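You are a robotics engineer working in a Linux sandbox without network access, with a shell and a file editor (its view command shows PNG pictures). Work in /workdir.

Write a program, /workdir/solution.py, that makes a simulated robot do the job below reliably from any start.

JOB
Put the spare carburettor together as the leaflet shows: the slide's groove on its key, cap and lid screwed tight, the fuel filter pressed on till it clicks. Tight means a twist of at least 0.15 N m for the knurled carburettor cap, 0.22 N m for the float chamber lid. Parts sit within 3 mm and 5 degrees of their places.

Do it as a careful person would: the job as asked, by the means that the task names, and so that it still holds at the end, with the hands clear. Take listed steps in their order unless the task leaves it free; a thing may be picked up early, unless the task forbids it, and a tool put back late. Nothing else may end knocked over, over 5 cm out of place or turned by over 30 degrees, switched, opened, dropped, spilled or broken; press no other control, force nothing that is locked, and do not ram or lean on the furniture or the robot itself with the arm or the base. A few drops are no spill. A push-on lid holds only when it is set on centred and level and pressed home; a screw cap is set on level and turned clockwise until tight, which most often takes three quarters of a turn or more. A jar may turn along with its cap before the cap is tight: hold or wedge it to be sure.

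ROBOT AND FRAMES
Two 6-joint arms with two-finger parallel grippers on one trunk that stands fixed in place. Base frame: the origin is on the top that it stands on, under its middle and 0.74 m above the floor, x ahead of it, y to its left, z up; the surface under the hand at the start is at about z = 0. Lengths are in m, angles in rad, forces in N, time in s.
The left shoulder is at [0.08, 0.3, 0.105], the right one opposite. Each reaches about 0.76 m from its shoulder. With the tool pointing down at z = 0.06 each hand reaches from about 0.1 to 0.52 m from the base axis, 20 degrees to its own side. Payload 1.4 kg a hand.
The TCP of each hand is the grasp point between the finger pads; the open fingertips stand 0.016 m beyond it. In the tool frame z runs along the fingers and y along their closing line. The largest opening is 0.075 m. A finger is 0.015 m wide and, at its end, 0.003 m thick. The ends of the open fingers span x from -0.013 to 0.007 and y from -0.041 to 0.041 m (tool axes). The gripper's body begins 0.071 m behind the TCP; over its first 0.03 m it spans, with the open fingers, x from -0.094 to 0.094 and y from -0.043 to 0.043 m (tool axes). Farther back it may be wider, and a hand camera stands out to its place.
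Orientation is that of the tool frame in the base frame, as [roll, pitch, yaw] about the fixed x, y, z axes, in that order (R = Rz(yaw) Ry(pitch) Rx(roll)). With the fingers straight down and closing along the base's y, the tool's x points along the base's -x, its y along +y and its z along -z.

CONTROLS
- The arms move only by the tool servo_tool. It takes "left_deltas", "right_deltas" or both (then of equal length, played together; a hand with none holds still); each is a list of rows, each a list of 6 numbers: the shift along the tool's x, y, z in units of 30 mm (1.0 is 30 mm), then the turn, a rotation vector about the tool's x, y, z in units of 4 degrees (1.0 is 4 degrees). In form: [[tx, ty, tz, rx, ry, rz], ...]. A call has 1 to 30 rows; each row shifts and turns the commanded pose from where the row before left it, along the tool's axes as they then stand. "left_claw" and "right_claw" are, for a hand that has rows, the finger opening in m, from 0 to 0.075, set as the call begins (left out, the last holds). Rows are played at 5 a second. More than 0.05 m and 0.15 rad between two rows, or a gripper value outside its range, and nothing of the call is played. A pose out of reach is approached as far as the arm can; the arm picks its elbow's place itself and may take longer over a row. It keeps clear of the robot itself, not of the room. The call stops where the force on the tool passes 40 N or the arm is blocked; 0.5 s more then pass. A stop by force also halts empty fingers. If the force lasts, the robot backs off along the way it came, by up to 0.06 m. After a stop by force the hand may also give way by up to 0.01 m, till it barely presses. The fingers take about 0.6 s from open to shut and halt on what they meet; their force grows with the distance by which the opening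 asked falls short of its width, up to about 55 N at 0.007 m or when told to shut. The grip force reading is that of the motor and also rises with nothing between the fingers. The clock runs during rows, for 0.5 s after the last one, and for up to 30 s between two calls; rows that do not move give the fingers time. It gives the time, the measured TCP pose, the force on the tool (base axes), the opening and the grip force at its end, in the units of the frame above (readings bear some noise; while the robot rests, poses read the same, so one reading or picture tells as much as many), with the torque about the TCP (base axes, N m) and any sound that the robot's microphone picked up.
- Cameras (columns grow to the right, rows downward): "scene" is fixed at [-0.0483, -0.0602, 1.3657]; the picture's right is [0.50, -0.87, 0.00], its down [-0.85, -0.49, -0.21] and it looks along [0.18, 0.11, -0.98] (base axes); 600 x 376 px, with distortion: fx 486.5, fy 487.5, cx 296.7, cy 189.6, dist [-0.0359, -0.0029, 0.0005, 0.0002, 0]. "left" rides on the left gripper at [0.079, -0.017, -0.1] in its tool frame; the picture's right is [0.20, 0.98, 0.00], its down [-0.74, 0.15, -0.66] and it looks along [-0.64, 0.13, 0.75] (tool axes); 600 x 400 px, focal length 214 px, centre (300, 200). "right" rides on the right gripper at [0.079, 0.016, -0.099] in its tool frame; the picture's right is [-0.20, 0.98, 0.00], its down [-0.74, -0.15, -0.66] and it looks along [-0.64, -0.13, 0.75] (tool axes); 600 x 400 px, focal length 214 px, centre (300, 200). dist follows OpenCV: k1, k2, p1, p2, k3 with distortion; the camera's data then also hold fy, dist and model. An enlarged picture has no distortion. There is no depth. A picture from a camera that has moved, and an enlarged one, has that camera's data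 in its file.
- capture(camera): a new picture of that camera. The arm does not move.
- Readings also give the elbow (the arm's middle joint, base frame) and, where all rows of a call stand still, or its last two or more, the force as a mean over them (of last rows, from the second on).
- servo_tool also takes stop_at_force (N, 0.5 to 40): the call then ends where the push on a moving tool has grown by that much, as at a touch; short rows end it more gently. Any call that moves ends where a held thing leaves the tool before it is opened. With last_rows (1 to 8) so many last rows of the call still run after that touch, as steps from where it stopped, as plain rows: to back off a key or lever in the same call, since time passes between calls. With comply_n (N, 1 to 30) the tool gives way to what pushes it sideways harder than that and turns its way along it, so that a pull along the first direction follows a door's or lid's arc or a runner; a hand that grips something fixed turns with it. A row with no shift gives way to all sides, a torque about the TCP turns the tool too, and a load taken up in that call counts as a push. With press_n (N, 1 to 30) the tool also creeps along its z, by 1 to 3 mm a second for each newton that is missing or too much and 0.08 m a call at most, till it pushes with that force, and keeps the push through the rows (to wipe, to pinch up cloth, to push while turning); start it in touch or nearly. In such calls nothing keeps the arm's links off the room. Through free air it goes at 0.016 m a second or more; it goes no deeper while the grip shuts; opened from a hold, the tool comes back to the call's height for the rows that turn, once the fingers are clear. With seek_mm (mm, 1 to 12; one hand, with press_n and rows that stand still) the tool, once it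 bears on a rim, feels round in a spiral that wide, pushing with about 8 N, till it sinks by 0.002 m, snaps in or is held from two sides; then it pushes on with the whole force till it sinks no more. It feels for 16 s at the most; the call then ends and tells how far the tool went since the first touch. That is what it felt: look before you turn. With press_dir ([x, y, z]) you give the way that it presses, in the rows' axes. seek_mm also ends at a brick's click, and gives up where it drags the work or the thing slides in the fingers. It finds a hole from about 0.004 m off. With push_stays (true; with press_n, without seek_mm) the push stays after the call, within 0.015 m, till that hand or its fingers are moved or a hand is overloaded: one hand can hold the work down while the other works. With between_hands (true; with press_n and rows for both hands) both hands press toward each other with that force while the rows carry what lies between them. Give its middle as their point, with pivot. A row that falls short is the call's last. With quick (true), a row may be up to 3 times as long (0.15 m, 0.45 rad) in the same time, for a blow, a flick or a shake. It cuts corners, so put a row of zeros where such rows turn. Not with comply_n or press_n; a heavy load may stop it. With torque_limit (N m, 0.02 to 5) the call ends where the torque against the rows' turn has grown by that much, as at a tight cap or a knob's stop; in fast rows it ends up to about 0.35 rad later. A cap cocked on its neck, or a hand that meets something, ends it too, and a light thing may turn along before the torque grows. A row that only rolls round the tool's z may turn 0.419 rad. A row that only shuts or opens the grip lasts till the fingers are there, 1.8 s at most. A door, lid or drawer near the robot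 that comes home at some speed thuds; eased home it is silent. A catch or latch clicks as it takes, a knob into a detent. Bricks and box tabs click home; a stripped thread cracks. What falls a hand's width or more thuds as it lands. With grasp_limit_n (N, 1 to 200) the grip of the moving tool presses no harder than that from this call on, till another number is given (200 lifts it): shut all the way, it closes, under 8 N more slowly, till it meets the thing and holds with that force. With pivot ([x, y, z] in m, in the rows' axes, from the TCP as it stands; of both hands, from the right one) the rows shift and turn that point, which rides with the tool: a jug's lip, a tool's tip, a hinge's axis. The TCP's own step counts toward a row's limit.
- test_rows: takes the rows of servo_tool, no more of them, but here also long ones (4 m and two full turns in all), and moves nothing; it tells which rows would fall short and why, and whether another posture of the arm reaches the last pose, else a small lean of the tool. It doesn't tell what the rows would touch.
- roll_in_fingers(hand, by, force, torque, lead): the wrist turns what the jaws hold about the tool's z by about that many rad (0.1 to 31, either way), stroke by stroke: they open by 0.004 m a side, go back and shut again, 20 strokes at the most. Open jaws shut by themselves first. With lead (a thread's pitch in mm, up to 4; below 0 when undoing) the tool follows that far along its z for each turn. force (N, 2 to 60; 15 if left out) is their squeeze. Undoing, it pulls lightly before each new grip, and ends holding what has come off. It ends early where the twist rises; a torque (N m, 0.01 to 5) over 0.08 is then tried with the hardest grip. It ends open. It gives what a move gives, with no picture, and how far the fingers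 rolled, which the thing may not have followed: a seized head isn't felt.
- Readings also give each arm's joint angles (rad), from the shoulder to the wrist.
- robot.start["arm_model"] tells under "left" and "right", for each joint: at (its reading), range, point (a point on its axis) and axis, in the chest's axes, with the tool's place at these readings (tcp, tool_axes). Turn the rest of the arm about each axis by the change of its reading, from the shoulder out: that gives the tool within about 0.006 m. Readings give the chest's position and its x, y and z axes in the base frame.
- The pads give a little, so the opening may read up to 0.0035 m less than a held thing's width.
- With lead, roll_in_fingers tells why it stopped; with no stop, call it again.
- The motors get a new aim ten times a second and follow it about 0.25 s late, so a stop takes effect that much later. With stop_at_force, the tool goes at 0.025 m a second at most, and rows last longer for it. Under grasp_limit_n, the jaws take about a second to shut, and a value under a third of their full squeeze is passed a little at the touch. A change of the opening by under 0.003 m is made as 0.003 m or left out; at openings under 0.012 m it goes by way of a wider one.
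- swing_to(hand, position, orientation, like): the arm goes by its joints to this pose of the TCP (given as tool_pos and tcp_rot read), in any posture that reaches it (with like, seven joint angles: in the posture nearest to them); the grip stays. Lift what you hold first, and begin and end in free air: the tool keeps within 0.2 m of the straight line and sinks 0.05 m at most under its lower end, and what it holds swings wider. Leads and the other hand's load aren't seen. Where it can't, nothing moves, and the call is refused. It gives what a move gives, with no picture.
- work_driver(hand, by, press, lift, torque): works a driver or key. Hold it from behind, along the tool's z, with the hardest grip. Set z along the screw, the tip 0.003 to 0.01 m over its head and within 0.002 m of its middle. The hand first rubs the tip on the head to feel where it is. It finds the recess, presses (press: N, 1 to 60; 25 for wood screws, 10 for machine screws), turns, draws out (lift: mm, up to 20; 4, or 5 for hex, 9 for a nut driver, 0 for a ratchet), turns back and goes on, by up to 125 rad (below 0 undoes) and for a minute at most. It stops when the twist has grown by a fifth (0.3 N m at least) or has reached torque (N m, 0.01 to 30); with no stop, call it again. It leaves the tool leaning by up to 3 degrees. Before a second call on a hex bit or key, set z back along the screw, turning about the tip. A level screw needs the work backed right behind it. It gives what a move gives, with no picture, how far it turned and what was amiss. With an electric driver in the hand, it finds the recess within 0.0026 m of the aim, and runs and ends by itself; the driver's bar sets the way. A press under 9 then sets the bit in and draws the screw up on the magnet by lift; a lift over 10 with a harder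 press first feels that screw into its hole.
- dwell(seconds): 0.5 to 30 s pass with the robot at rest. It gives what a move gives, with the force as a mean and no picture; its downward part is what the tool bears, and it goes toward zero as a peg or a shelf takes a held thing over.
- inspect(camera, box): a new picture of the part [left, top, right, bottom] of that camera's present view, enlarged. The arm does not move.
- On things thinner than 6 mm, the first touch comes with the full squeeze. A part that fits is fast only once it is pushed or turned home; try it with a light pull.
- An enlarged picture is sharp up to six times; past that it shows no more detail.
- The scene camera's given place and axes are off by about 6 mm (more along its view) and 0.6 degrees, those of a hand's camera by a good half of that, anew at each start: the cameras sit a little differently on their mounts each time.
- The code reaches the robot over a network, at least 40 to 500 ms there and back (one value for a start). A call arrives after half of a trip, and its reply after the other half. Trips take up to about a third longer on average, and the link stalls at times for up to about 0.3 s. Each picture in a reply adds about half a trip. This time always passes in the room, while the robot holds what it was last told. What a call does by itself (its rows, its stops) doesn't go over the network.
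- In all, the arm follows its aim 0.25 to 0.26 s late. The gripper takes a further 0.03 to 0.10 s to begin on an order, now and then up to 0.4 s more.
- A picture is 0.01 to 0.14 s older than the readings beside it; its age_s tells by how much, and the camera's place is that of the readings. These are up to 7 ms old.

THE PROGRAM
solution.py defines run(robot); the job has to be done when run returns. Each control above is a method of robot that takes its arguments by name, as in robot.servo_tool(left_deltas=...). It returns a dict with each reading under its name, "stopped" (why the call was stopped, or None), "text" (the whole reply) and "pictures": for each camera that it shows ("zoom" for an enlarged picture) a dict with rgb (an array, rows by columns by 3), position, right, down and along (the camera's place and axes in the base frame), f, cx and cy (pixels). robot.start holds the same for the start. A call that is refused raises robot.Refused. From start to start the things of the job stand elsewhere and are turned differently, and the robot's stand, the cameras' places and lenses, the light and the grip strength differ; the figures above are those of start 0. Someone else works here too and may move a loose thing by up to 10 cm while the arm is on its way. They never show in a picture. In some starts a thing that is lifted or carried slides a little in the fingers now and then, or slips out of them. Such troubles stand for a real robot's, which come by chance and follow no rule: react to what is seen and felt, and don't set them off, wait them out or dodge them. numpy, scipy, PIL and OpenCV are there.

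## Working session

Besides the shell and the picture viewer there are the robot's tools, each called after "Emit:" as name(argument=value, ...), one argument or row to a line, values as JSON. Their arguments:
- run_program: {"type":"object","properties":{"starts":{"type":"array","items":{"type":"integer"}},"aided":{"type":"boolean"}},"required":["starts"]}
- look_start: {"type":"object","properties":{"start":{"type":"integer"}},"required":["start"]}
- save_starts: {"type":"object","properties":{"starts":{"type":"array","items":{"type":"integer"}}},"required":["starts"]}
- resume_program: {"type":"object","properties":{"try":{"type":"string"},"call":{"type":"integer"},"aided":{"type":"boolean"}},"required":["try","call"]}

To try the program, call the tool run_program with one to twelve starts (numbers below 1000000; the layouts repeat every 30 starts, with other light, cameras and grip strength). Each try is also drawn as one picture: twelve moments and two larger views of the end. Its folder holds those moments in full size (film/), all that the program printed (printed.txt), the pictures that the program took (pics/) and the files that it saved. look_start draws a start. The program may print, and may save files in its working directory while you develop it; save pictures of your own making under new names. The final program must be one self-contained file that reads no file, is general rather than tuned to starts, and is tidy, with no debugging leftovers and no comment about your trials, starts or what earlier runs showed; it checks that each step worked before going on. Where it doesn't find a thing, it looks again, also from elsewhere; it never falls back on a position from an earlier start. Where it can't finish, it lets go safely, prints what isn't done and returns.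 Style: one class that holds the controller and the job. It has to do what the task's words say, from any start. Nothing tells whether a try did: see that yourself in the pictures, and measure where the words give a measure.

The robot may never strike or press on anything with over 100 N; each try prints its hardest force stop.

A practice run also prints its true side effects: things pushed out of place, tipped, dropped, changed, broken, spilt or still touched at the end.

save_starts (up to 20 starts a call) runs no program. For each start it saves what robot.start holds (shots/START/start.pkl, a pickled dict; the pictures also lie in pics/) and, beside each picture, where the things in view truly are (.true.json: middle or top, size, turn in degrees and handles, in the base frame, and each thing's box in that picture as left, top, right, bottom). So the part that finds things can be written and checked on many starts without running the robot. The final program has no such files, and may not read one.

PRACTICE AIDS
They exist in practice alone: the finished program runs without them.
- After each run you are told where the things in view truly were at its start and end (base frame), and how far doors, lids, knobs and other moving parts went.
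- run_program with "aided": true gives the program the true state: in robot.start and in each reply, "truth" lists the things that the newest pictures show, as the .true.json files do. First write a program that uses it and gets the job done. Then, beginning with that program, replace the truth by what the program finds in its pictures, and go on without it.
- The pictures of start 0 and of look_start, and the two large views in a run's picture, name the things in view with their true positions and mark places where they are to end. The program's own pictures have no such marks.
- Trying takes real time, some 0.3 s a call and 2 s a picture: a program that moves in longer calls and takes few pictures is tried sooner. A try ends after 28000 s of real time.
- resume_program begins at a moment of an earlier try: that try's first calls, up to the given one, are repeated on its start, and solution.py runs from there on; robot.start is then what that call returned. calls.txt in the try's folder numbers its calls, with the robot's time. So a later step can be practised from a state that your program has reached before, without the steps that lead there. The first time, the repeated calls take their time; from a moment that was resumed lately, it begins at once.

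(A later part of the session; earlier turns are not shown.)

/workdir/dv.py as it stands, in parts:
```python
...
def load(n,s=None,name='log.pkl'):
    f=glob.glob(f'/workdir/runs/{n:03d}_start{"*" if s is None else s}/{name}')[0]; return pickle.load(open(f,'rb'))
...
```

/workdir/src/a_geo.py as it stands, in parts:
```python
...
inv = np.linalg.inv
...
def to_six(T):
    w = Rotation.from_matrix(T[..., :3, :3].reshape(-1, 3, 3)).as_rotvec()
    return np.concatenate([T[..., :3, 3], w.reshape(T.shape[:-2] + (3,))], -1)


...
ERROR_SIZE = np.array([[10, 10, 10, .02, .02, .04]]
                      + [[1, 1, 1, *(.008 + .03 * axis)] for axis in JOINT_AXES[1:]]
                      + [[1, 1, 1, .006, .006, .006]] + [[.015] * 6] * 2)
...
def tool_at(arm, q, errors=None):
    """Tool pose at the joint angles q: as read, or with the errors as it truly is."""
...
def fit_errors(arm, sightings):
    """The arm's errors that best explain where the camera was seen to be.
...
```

View /workdir/v/a.png

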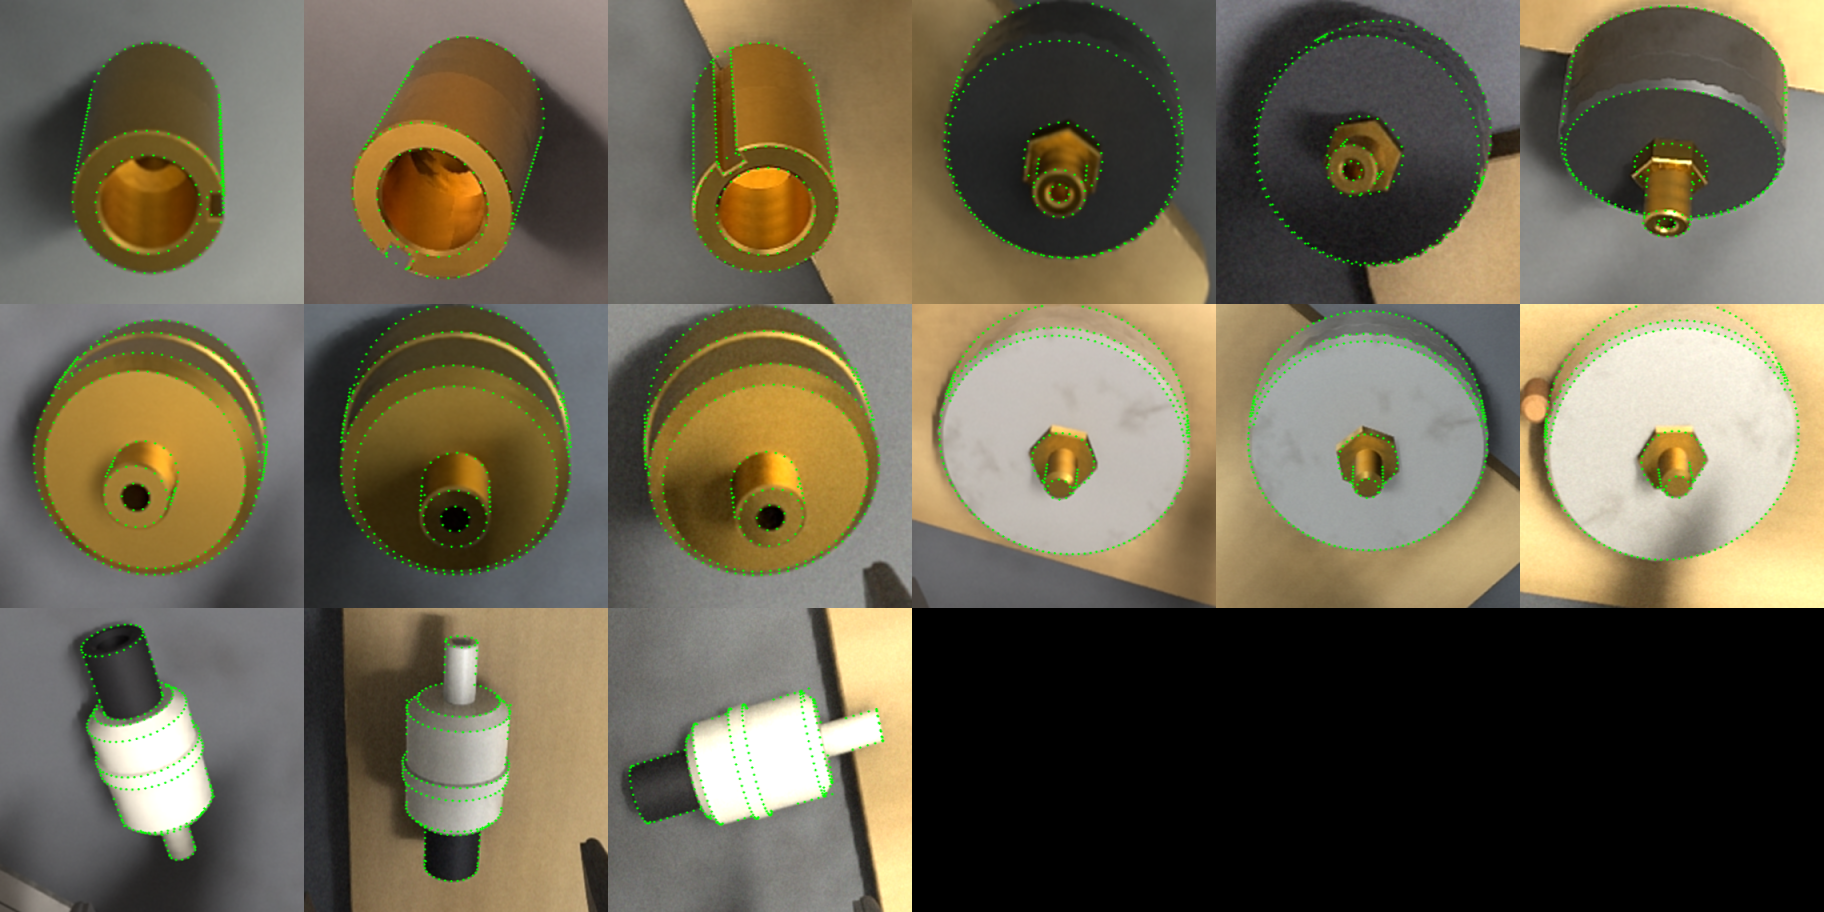

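```bash
cd /workdir && cat > t6.py <<'E'
from dv import *
sc=np.array([.98,1,1.02,1.04]); tot=np.zeros(len(sc))
for f in sorted(glob.glob('runs/012_*/log.pkl')):
    D=pickle.load(open(f,'rb'))
    for h,arm in D['arms'].items():
        cs=[]
        for s in sc:
            S=[]
            for q,seen,known,sp in arm['sightings']:
                Xc=inv(arm['mount'])@seen; Xc[:3,3]*=s; S.append((q,arm['mount']@Xc,known,sp))
            E=fit_errors(arm,S); q,seen,known,sp=(np.array(p) for p in zip(*S))
            m=to_six(inv(known)@tool_at(arm,q,E)@seen)/sp; cs.append((m**2).sum()+((E/ERROR_SIZE)**2).sum())
        cs=np.array(cs); tot+=cs; p=np.polyfit(sc,cs,2); print(f[5:17],h,cs,'%.3f'%(-p[1]/2/p[0]), 'base',arm['errors'][0,:3])
p=np.polyfit(sc,tot,2); print(-p[1]/2/p[0],p[0]**-.5)
E
python3 t6.py
```

```text
012_start0/l left [25.44 32.01 49.39 77.58] 0.978 base [ 16.01 -15.16  -7.22]
012_start0/l right [24.32 32.33 52.7  85.76] 0.977 base [ 18.39 -18.87  -4.44]
012_start1/l left [17.13 25.35 45.77 78.43] 0.977 base [-0.66  9.36 -6.61]
012_start1/l right [20.88 30.82 52.38 85.71] 0.973 base [-13.77   4.01  -3.96]
012_start13/ left [41.87 47.33 64.57 93.6 ] 0.981 base [-18.89 -39.91  -5.72]
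012_start13/ right [ 52.8   62.84  84.66 120.3 ] 0.975 base [ 33.54 -36.84  -4.36]
012_start14/ left [16.69 28.39 52.62 89.89] 0.972 base [-1.67  2.69 -3.85]
012_start14/ right [ 28.7   41.1   65.97 103.93] 0.971 base [-0.72 -5.4  -2.93]
012_start19/ left [22.68 30.22 48.89 78.84] 0.977 base [13.51  9.27 -4.69]
012_start19/ right [ 28.96  41.33  66.64 105.66] 0.972 base [-16.8    6.47  -4.6 ]
012_start2/l left [ 30.87  42.88  67.09 104.26] 0.971 base [  0.58 -24.61  -4.89]
012_start2/l right [20.36 27.22 45.55 75.6 ] 0.978 base [ -5.03 -24.88  -4.18]
012_start3/l left [25.19 30.49 47.41 76.12] 0.981 base [ 21.01 -15.01  -6.61]
012_start3/l right [17.63 27.14 49.13 84.34] 0.975 base [  7.2  -20.39  -4.1 ]
012_start9/l left [25.11 32.72 51.06 80.26] 0.976 base [-22.8   13.2   -7.67]
012_start9/l right [35.14 41.42 59.71 90.13] 0.980 base [-29.27   5.49  -5.01]
0.9756947752430515 0.0020330813171966374
```

```bash
cd /workdir && ls && wc -l src/*.py *.py && cat src/a_geo.py
```

```text
base0.py
carb1.py
dev.py
devtail.py
dv.py
kin.py
mk.sh
mont.py
old
pics
pm.py
runs
shots
solution.py
src
start0
t1.py
t2.py
t3.py
t4.py
t5.py
t6.py
v
vis0.py
x1.py
x2.py
   174 src/a_geo.py
   213 src/b_vis.py
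   116 src/c_shapes.py
   250 src/k_core.py
    41 base0.py
    15 carb1.py
    23 dev.py
    29 devtail.py
    74 dv.py
    40 kin.py
    15 mont.py
    40 pm.py
   775 solution.py
    36 t1.py
    24 t2.py
    11 t3.py
    15 t4.py
    34 t5.py
    14 t6.py
   130 vis0.py
     9 x1.py
    28 x2.py
  2106 total
"""Puts the spare carburettor together with two arms and their hand cameras.

Lengths are in mm and angles in rad; poses are 4 x 4 matrices and may be stacked.
"""
import cv2
import numpy as np
from scipy.spatial import ConvexHull
from scipy.spatial.transform import Rotation

PI = np.pi
DEG = PI / 180
X, Y, Z = np.eye(3)
inv = np.linalg.inv
norm = np.linalg.norm


# ------------------------------------------------------------------ poses

def pose(p=(0, 0, 0), R=np.eye(3)):
    p, R = np.asarray(p, float), np.asarray(R, float)
    T = np.zeros(np.broadcast_shapes(p.shape[:-1], R.shape[:-2]) + (4, 4))
    T[..., :3, :3], T[..., :3, 3], T[..., 3, 3] = R, p, 1
    return T


def shift(x=0, y=0, z=0):
    return pose(np.stack(np.broadcast_arrays(x, y, z), -1))


def turn(axis, angle):
    """Pose turned about one of the axes X, Y, Z."""
    K = np.cross(np.eye(3), axis)
    angle = np.asarray(angle, float)[..., None, None]
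    return pose(R=np.eye(3) + np.sin(angle) * K + (1 - np.cos(angle)) * (K @ K))


def from_six(v):
    """Pose of a shift and a rotation vector."""
    v = np.asarray(v, float)
    R = Rotation.from_rotvec(v[..., 3:].reshape(-1, 3).copy()).as_matrix()
    return pose(v[..., :3], R.reshape(v.shape[:-1] + (3, 3)))


def to_six(T):
    w = Rotation.from_matrix(T[..., :3, :3].reshape(-1, 3, 3)).as_rotvec()
    return np.concatenate([T[..., :3, 3], w.reshape(T.shape[:-2] + (3,))], -1)


def place(T, P):
    """The points P, given in the frame T, in the frame that T is given in."""
    return np.asarray(P, float) @ np.swapaxes(T[..., :3, :3], -1, -2) + T[..., None, :3, 3]


def wrap(angle):
    return (angle + PI) % (2 * PI) - PI


def unit(v):
    return v / (norm(v, axis=-1, keepdims=True) + 1e-12)


def ring(radius, z, n=24):
    a = (np.arange(n) + 0.5) * 2 * PI / n
    return np.c_[radius * np.cos(a), radius * np.sin(a), np.full(n, z)]


def tilt_of(T):
    return np.arccos(np.clip(T[..., 2, 2], -1, 1))


def between(A, B, n):
    """n poses on the straight way from A to B, ending at B."""
    return A @ from_six(np.outer(np.arange(1, n + 1) / n, to_six(inv(A) @ B)))


def grid(*axes):
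    return [a.ravel() for a in np.meshgrid(*axes, indexing='ij')]


# ------------------------------------------------------------------ arm model

JOINT_AXES = (Z, Y, Y, Y, Z, X)
TOOL_AXES = np.array([[0., 0, 1], [0, 1, 0], [-1, 0, 0]])
DOWN = turn(Y, PI)

# Expected size of the errors of an arm: a small pose before each joint and behind the
# last one, then the parts of each joint's error that go with the sine and the cosine.
ERROR_SIZE = np.array([[10, 10, 10, .02, .02, .04]]
                      + [[1, 1, 1, *(.008 + .03 * axis)] for axis in JOINT_AXES[1:]]
                      + [[1, 1, 1, .006, .006, .006]] + [[.015] * 6] * 2)


def build_arm(model, chest):
    """Link lengths and joint limits from the robot's own description."""
    joints = [0, 1, 3, 4, 5, 6]
    P = 1000 * (np.array(model['point'])[joints] + chest)
    axes = np.array(model['axis'])[joints]
    tool = from_six(to_six(pose(1000 * (np.array(model['tcp']) + chest),
                                np.array(model['tool_axes']).T)))
    wrist = P[5] + axes[5] * ((P[4] - P[5]) @ axes[5])
    links = [np.r_[P[0, :2], P[1, 2]], norm((P[1] - P[0])[:2]) * X]
    links += [norm(a - b) * X for a, b in ((P[2], P[1]), (P[3], P[2]), (wrist, P[3]))] + [0 * X]
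    tip = pose(TOOL_AXES @ tool[:3, :3].T @ (tool[:3, 3] - wrist), TOOL_AXES)
    arm = dict(links=np.array(links), tip=tip, errors=np.zeros(ERROR_SIZE.shape))
    q = angles_of(arm, tool)
    moved = to_six(tool_at(arm, q + 0.01 * np.eye(6)) @ inv(tool_at(arm, q)))[:, 3:]
    signs = np.sign((moved * axes).sum(1))[:, None]
    play = np.array(model['range'])[joints] - np.array(model['at'])[joints, None]
    arm['limits'] = np.sort(q[:, None] + signs * play)
    return arm


def tool_at(arm, q, errors=None):
    """Tool pose at the joint angles q: as read, or with the errors as it truly is."""
    T = np.eye(4)
    if errors is not None:
        q = q + errors[..., 7, :] * np.sin(q) + errors[..., 8, :] * np.cos(q)
        flaws = from_six(errors[..., :7, :])
    for k, axis in enumerate(JOINT_AXES):
        T = T @ pose(arm['links'][k])
        if errors is not None:
            T = T @ flaws[..., k, :, :]
        T = T @ turn(axis, q[..., k])
    return T @ arm['tip'] if errors is None else T @ flaws[..., 6, :, :] @ arm['tip']


def angles_of(arm, T):
    """Joint angles at which the tool reads T; a pose too far off gives a straight elbow."""
    base, (offset, upper, fore, drop) = arm['links'][0], arm['links'][1:5, 0]
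    wrist = T @ inv(arm['tip'])
    w = wrist[..., :3, 3] - base
    swing = np.arctan2(w[..., 1], w[..., 0])
    R = (turn(Z, -swing) @ wrist)[..., :3, :3]
    pitch = wrap(np.arctan2(-R[..., 2, 0], R[..., 0, 0]) - 1) + 1
    out = np.hypot(w[..., 0], w[..., 1]) - offset - drop * np.cos(pitch)
    down = -w[..., 2] - drop * np.sin(pitch)
    elbow = np.arccos(np.clip((out ** 2 + down ** 2 - upper ** 2 - fore ** 2)
                              / (2 * upper * fore), -1, 1))
    lift = np.arctan2(down, out) - np.arctan2(fore * np.sin(elbow), upper + fore * np.cos(elbow))
    return np.stack([swing, lift, elbow, pitch - lift - elbow,
                     np.arcsin(np.clip(R[..., 1, 0], -1, 1)),
                     np.arctan2(-R[..., 1, 2], R[..., 1, 1])], -1)


def solve(arm, T):
    """Joint readings at which the tool truly is at T."""
    want = angles_of(arm, T)
    q = want
    for _ in range(3):
        q = q + wrap(want - angles_of(arm, tool_at(arm, q, arm['errors'])))
    return q


def joint_room(arm, q):
    return np.minimum(q - arm['limits'][:, 0], arm['limits'][:, 1] - q).min(-1)


def fit_errors(arm, sightings):
    """The arm's errors that best explain where the camera was seen to be.

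    A sighting holds the joint angles, the seen thing's pose in the tool frame, its pose in
    the world, and the expected error of the six numbers.
    """
    q, seen, known, spread = (np.array(part) for part in zip(*sightings))
    x = (arm['errors'] / ERROR_SIZE).ravel()
    probes = np.r_[np.zeros((1, x.size)), 0.01 * np.eye(x.size)]
    for _ in range(4):
        errors = (x + probes).reshape(-1, 1, *ERROR_SIZE.shape) * ERROR_SIZE
        miss = to_six(inv(known) @ tool_at(arm, q, errors) @ seen) / spread
        weight = (1 + (miss[0] ** 2).mean(1, keepdims=True) / 4) ** -0.5
        miss = (miss * weight).reshape(len(probes), -1)
        A = (miss[1:] - miss[0]) / 0.01
        x = x - np.linalg.solve(A @ A.T + np.eye(x.size), A @ miss[0] + x)
    return x.reshape(ERROR_SIZE.shape) * ERROR_SIZE
```

```bash
cd /workdir && cat src/b_vis.py src/c_shapes.py
```

```text
# ------------------------------------------------------------------ shapes and their edges

def shape(rings=(), walls=(), lines=(), tubes=(), hulls=()):
    """A thing's edges and the solids that hide them; round pieces lie about the z axis.

    rings: (radius, z, side), with side 1 or -1 for the near or the far half alone;
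    walls: (radius, z, radius, z); lines: pairs of points; tubes: (inner radius, outer
    radius, bottom, top); hulls: sets of corner points.
    """
    own = np.eye(4)
    return dict(rings=[(own, *r) for r in rings], walls=[(own, *w) for w in walls],
                lines=[(own, np.array(ends, float)) for ends in lines],
                tubes=[(own, *t) for t in tubes],
                hulls=[(own, np.unique(ConvexHull(h).equations.round(6), axis=0)) for h in hulls])


def join(*pieces):
    """One shape from pairs of a pose and a shape."""
    return {kind: [(T @ item[0], *item[1:]) for T, piece in pieces for item in piece[kind]]
            for kind in ('rings', 'walls', 'lines', 'tubes', 'hulls')}


def corners(xs, ys, zs):
    return np.stack(grid(xs, ys, zs), 1).astype(float)


def chain(points):
    return list(zip(points[:-1], points[1:]))


def hidden(solid, P, eye, slack=0.25):
    """Which of the points P the shape hides from the eye."""
    reach = norm(eye - P, axis=1)
    rays = (eye - P) / reach[:, None]
    out = np.zeros(len(P), bool)
    for T, inner, outer, bottom, top in solid['tubes']:
        o, d = (P - T[:3, 3]) @ T[:3, :3], rays @ T[:3, :3] + 1e-9
        flat = (d[:, :2] ** 2).sum(1)
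        mid = -(o[:, :2] * d[:, :2]).sum(1) / flat
        half_out, half_in = (np.sqrt(np.maximum(mid ** 2 - ((o[:, :2] ** 2).sum(1) - r * r) / flat, 0))
                             for r in (outer - slack, inner + slack))
        ends = np.sort((np.array([bottom + slack, top - slack]) - o[:, 2:]) / d[:, 2:])
        enter = np.maximum(np.maximum(mid - half_out, ends[:, 0]), 0)
        leave = np.minimum(np.minimum(mid + half_out, ends[:, 1]), reach)
        out |= (leave > enter) & ((inner == 0) | (enter < mid - half_in) | (leave > mid + half_in))
    for T, planes in solid['hulls']:
        o, d = (P - T[:3, 3]) @ T[:3, :3], rays @ T[:3, :3] @ planes[:, :3].T + 1e-9
        t = -(o @ planes[:, :3].T + planes[:, 3] + slack) / d
        out |= (np.minimum(np.where(d > 0, t, np.inf).min(1), reach)
                > np.maximum(np.where(d < 0, t, 0).max(1), 0))
    return out


def outline(thing, eye, spacing):
    """Points and directions of the edges that the thing shows to the eye, in its own frame."""
    points, ways = [], []

    def add_line(T, a, b):
        n = max(2, int(norm(b - a) / spacing))
        points.append(place(T, a + np.outer((np.arange(n) + 0.5) / n, b - a)))
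        ways.append(np.tile(T[:3, :3] @ unit(b - a), (n, 1)))

    for T, radius, z, side in thing['rings']:
        P = ring(radius, z, max(8, int(2 * PI * radius / spacing)))
        P = P[side * ((place(inv(T), [eye]) - P) * P)[:, :2].sum(1) >= 0]
        points.append(place(T, P))
        ways.append(unit(np.cross(Z, P)) @ T[:3, :3].T)
    for T, r0, z0, r1, z1 in thing['walls']:
        e = place(inv(T), [eye])[0]
        level = (r0 + (r1 - r0) * (e[2] - z0) / (z1 - z0)) / (np.hypot(*e[:2]) + 1e-9)
        if abs(level) < 0.95:
            for a in np.arctan2(e[1], e[0]) + np.arccos(level) * np.array([1, -1]):
                out = np.array([np.cos(a), np.sin(a), 0])
                add_line(T, r0 * out + z0 * Z, r1 * out + z1 * Z)
    for T, ends in thing['lines']:
        add_line(T, *ends)
    points, ways = np.vstack(points), np.vstack(ways)
    shown = ~hidden(thing, points, eye)
    return points[shown], ways[shown]


# ------------------------------------------------------------------ pictures

def make_view(picture, camera, cover):
    """A picture with its camera's pose and the shape of whatever stands before the lens."""
    rgb = picture['rgb'].astype(np.float32) / 255
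    return dict(rgb=rgb, soft=cv2.GaussianBlur(np.sqrt(rgb + 0.01), (0, 0), 0.8), camera=camera,
                f=picture['f'], centre=np.array([picture['cx'], picture['cy']]) - 0.5, cover=cover)


def project(view, P):
    Q = (P - view['camera'][:3, 3]) @ view['camera'][:3, :3]
    return Q[..., :2] / np.maximum(Q[..., 2:], 1) * view['f'] + view['centre']


def ground(view, uv, z):
    """Where the rays through the pixels meet the level z."""
    uv = np.atleast_2d(uv)
    rays = np.c_[(uv - view['centre']) / view['f'], np.ones(len(uv))] @ view['camera'][:3, :3].T
    eye = view['camera'][:3, 3]
    return eye + rays * (z - eye[2]) / np.minimum(rays[:, 2:], -1e-3)


def sample(image, uv):
    uv = uv.astype(np.float32)
    return cv2.remap(image, uv[..., 0], uv[..., 1], cv2.INTER_LINEAR, borderMode=cv2.BORDER_REPLICATE)


def in_sight(view, P):
    uv = project(view, P)
    inside = (uv > 2).all(1) & (uv < np.array(view['rgb'].shape[1::-1]) - 3).all(1)
    return inside & ~hidden(view['cover'], P, view['camera'][:3, 3], -1.0)


def edges_in(view, thing, T, spacing):
    """The thing's visible edge points: in the world, in the picture, and their normals there."""
    P, ways = outline(thing, place(inv(T), [view['camera'][:3, 3]])[0], spacing)
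    P, ways = place(T, P), ways @ T[:3, :3].T
    shown = in_sight(view, P)
    P, ways = P[shown], ways[shown]
    uv = project(view, P)
    return P, uv, unit(project(view, P + 0.1 * ways) - uv) @ np.array([[0, 1], [-1, 0]])


def nearest_edge(view, uv, normals, sigma):
    """Offset along each normal to the likeliest edge in the picture, and a weight for it."""
    reach = np.ceil(2.5 * sigma) + 2
    steps = np.arange(-reach, reach + 0.1, 0.5)
    spots = uv[:, None] + steps[:, None] * normals[:, None]
    along = (normals @ np.array([[0, 1], [-1, 0]]))[:, None]
    line = sum(sample(view['soft'], spots + k * along) for k in (-1.5, 0, 1.5)) / 3
    slope, steps = norm(line[:, 4:] - line[:, :-4], axis=2) / 2, steps[3:-3]
    mid = slope[:, 1:-1]
    peaks = (mid > slope[:, :-2]) & (mid >= slope[:, 2:])
    merit = peaks * mid / (mid + 0.03) * np.exp(-0.5 * (steps / sigma) ** 2)
    i, j = np.arange(len(uv)), merit.argmax(1)
    a, b, c = slope[i, j], slope[i, j + 1], slope[i, j + 2]
    found = merit[i, j] > 0
    offset = steps[j] + 0.25 * (a - c) / np.minimum(a - 2 * b + c, -1e-9)
    return found * offset, found * b * b / (b * b + 0.015 ** 2)


def edge_terms(view, thing, T, sigma, spacing):
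    """Edge points, their miss in sigmas, its change with a shift of each point, and weights."""
    P, uv, normals = edges_in(view, thing, T, spacing)
    if len(P) == 0:
        return P, np.zeros(0), P, np.zeros(0)
    R = view['camera'][:3, :3]
    Q = (P - view['camera'][:3, 3]) @ R
    pixels = max(1.0, sigma * view['f'] / np.median(Q[:, 2]))
    offset, weight = nearest_edge(view, uv, normals, pixels)
    change = np.c_[normals, -(normals * Q[:, :2]).sum(1) / Q[:, 2]] * view['f'] / Q[:, 2:]
    return P, offset / pixels, change @ R.T / pixels, weight


def fit_edges(views, thing, T, sigmas, leeway=(20, 20, 20, .3, .3, .3), spacing=1.0):
    """Moves the shape from T onto its edges in the views; gives the pose and a score in 0..1.

    sigmas: how far off (mm) edges are looked for in each round; leeway: how far the pose
    is expected to lie from T, in world axes.
    """
    start, stiff = T, 1 / np.array(leeway, float) ** 2
    things = thing if isinstance(thing, list) else [thing] * len(views)
    for sigma in sigmas:
        terms = [edge_terms(view, shown, T, sigma, spacing) for view, shown in zip(views, things)]
        P, miss, change, weight = (np.concatenate(part) for part in zip(*terms))
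        if len(P) < 12:
            return start, 0.0
        A = np.c_[change, np.cross(P - T[:3, 3], change)]
        gone = np.r_[T[:3, 3] - start[:3, 3], to_six(T @ inv(start))[3:]]
        step = np.zeros(6)
        for _ in range(5):
            w = weight / (1 + 4 * (miss - A @ step) ** 2)
            step = np.linalg.solve((A.T * w) @ A + np.diag(stiff), (A.T * w) @ miss - stiff * gone)
        T = pose(T[:3, 3] + step[:3], from_six(step)[:3, :3] @ T[:3, :3])
    return T, w.mean()


def edge_maps(view, pixels):
    """How clear an edge of each of twelve directions is, on a grid that is that many pixels wide."""
    small = cv2.resize(view['soft'], None, fx=1 / pixels, fy=1 / pixels, interpolation=cv2.INTER_AREA)
    du, dv = (cv2.Sobel(small, -1, k, 1 - k, scale=1 / 8) for k in (1, 0))
    maps = []
    for a in np.arange(12) * PI / 12:
        across, along = norm(du * np.cos(a) + dv * np.sin(a), axis=2), norm(dv * np.cos(a) - du * np.sin(a), axis=2)
        clear = np.maximum(across - 1.5 * along, 0)
        maps.append(cv2.blur(cv2.dilate(np.float32(clear / (clear + 0.015)), np.ones((3, 3))), (3, 3)))
    return np.array(maps)


def slide_about(view, thing, guesses, reach, grain=0.6):
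    """Shifts each guess, level and by up to reach mm, to where it best matches the edges.

    Gives the shifted poses, the best first.
    """
    pixels = max(1.0, grain * view['f'] / norm(guesses[0][:3, 3] - view['camera'][:3, 3]))
    n = int(reach / grain)
    maps = np.pad(edge_maps(view, pixels), ((0, 0), (n + 1, n + 1), (n + 1, n + 1)))
    windows = np.lib.stride_tricks.sliding_window_view(maps, (2 * n + 1, 2 * n + 1), (1, 2))
    found = []
    for T in guesses:
        P, uv, normals = edges_in(view, thing, T, 3 * grain)
        if len(P) < 12:
            continue
        way = np.round(np.arctan2(normals[:, 1], normals[:, 0]) * 12 / PI).astype(int) % 12
        u, v = ((uv.T + 0.5) / pixels + 1).astype(int)
        merit = windows[way, v, u].sum(0) / (len(P) + 5)
        moved = (np.array(np.unravel_index(merit.argmax(), merit.shape))[::-1] - n) * pixels
        middle = P.mean(0)
        found.append((merit.max(), pose(ground(view, project(view, middle) + moved, middle[2])[0] - middle) @ T))
    return [T for _, T in sorted(found, key=lambda item: -item[0])]


# ------------------------------------------------------------------ the gripper

# Cuts through a finger: z, back x, front x, thickness.
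FINGER = np.array([[16, -9, 4, 2.5], [12, -13, 7, 3], [0, -22, 7, 4.6], [-13.5, -31, 7, 6.5],
                   [-38, -46, 7.5, 16.5], [-54, -58, 8, 23], [-66, -66, 8, 23]])


def finger_points(cuts, gap, side, across=2):
    return np.array([(x, side * (gap / 2 + y), z) for z, back, front, thick in cuts
                     for x in np.linspace(back, front, across) for y in (0, thick)])


def gripper_cover(gap):
    """What the gripper hides from its camera."""
    hulls = [finger_points(cuts, gap, side) for side in (1, -1) for cuts in (FINGER[:4], FINGER[3:])]
    return shape(hulls=hulls + [corners((-95, 10), (-58, 58), (-62, -92))])


def finger_edges(gap):
    lines = []
    for side in (1, -1):
        a, b, c, d, e = ((x, side * (gap / 2 + y), z) for x, y, z in (
            (5.2, 0.3, 14.5), (5.2, 1.5, 14.5), (5.5, 1.9, 12.9), (6.2, 6.36, -13.5), (7.1, 22.6, -53.6)))
        lines += [(a, b)] * 4 + chain([c, d, e])
    return shape(lines=lines)


def gripper_points(gap):
    """Points on the fingers, the body, the camera and the wrist, in the tool frame."""
    levels = (16, 12, 7, 0, -7, -14, -24, -38, -52)
    cuts = np.stack([np.interp(-np.array(levels), -FINGER[:, 0], column) for column in FINGER.T], 1)
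    motors = [ring(r, z, 10) - 44 * X for r, z in ((32, -130), (62, -150), (66, -200))]
    return np.vstack([finger_points(cuts, gap, 1, 4), finger_points(cuts, gap, -1, 4),
                      corners(np.linspace(-95, 10, 5), np.linspace(-48, 48, 5), (-62,)),
                      corners((-95, 10), (-48, 0, 48), (-92,)),
                      corners((45, 72, 102), (-33, 0, 33), (-92, -130))] + motors)


def clearance(solid, P):
    """How far the points P (..., n, 3) stay from the shape's solids at the least."""
    room = np.full(P.shape[:-2], 100.0)
    P = P.astype(np.float32)
    for T, inner, outer, bottom, top in solid['tubes']:
        Q = (P - np.float32(T[:3, 3])) @ np.float32(T[:3, :3])
        r = np.hypot(Q[..., 0], Q[..., 1])
        out = np.maximum(r - outer, inner - r) if inner else r - outer
        room = np.minimum(room, np.maximum(out, np.maximum(bottom - Q[..., 2], Q[..., 2] - top)).min(-1))
    for T, planes in solid['hulls']:
        planes = np.float32(planes @ inv(T))
        out = planes[:, :3] @ P.reshape(-1, 3).T + planes[:, 3:]
        room = np.minimum(room, out.max(0).reshape(P.shape[:-1]).min(-1))
    return room


# ------------------------------------------------------------------ the things of the job

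TOWER, CHAMBER = shift(0, 30), shift(0, -32)
PLATE = np.array([(-61, -81.5, 5), (61, -81.5, 5), (61, 81.5, 5), (-61, 81.5, 5)])
LABEL = np.array([(x, y, 8.7) for x, y in ((-57.6, -42.1), (-44.2, -42.1), (-44.2, 42.1), (-57.6, 42.1))])
BODY = join(
    (shift(), shape(lines=chain(LABEL[[0, 1, 2, 3, 0]]),
                    hulls=[corners((27, 35), (9, 52), (8, 80)), corners((-6, 5), (-14, 18), (38, 50)),
                           corners((-60, 60), (-80, 80), (0, 8))])),
    (TOWER, shape(rings=[(13.95, 87.75, -1), (10.27, 86.92, 0)], walls=[(14.19, 70, 14.19, 84)],
                  tubes=[(10.27, 14.19, 30, 87.75)])),
    (CHAMBER, shape(rings=[(20.52, 66.06, -1), (18.44, 65, 0), (25.57, 57.5, 0), (21.52, 25.26, 1)],
                    walls=[(21.52, 32, 21.52, 55), (1.3, 40, 1.3, 60)],
                    tubes=[(18.44, 21.52, 25.26, 65), (18.44, 20.5, 60, 66), (18.44, 25.57, 55.4, 57.5)])),
    (shift(0, 30, 56.23) @ turn(Y, PI / 2),
     shape(rings=[(14.76, -35.8, 0), (14.76, -28.85, 0)],
           walls=[(11.47, -26, 11.47, -14), (12.07, 14, 12.07, 27), (14.76, -34, 14.76, -29)],
           tubes=[(0, 11.47, -30, -11), (0, 12.07, 11, 30), (0, 14.76, -35.8, -28.85)])))
PLATE_RIM = dict(shape(lines=chain(PLATE[[0, 1, 2, 3, 0]])), tubes=BODY['tubes'])
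LEAFLET = shape(hulls=[np.vstack([corners((0, 200), (-210, 210), (0,)),
                                  corners((120, 200), (-210, 210), (270,))])])


# ------------------------------------------------------------------ colours

def hues(view):
    """Logs of red over green and of blue over green, with the grey of the table taken as white."""
    logs = np.log(cv2.GaussianBlur(view['rgb'], (0, 0), 0.8) + 0.03)
    tint = logs[..., ::2] - logs[..., 1:2]
    greyish = tint[np.abs(tint).max(-1) < 0.22]
    tint = tint - (np.median(greyish, 0) if len(greyish) > 1000 else 0)
    return tint[..., 0], tint[..., 1]


def patches(mask, least):
    """The pixels of each patch of the mask that has at least that many, the largest first."""
    _, labels, stats, _ = cv2.connectedComponentsWithStats(mask.astype(np.uint8))
    order = 1 + np.argsort(-stats[1:, 4])
    return [np.argwhere(labels == k)[:, ::-1].astype(float) for k in order if stats[k, 4] >= least]


def mask_view(view, pixels):
    """The view with nothing in it but the filled outline of these pixels."""
    mask = cv2.fillConvexPoly(np.zeros_like(view['rgb']), cv2.convexHull(np.int32(pixels)), (1, 1, 1))
    return dict(view, soft=cv2.GaussianBlur(mask, (0, 0), 1.5))


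def plate_pixels(view, near):
    """Pixels of the blue base plate, if it shows within 170 mm of that place."""
    red, blue = hues(view)
    blueness = cv2.GaussianBlur(blue - red, (0, 0), 1.5)
    if np.count_nonzero(blueness > 0.2) < 2000:
        return None
    found = patches(blueness > np.median(blueness[blueness > 0.2]) / 2, 150)
    middles = np.array([np.median(ground(view, pixels, 8), 0) for pixels in found])
    main = np.flatnonzero(norm(middles[:, :2] - near[:2], axis=1) < 170)
    if len(main) == 0 or len(found[main[0]]) < 2000:
        return None
    return np.vstack([pixels for pixels, middle in zip(found, middles)
                      if norm(middle - middles[main[0]]) < 105 and len(pixels) > len(found[main[0]]) / 50])
```

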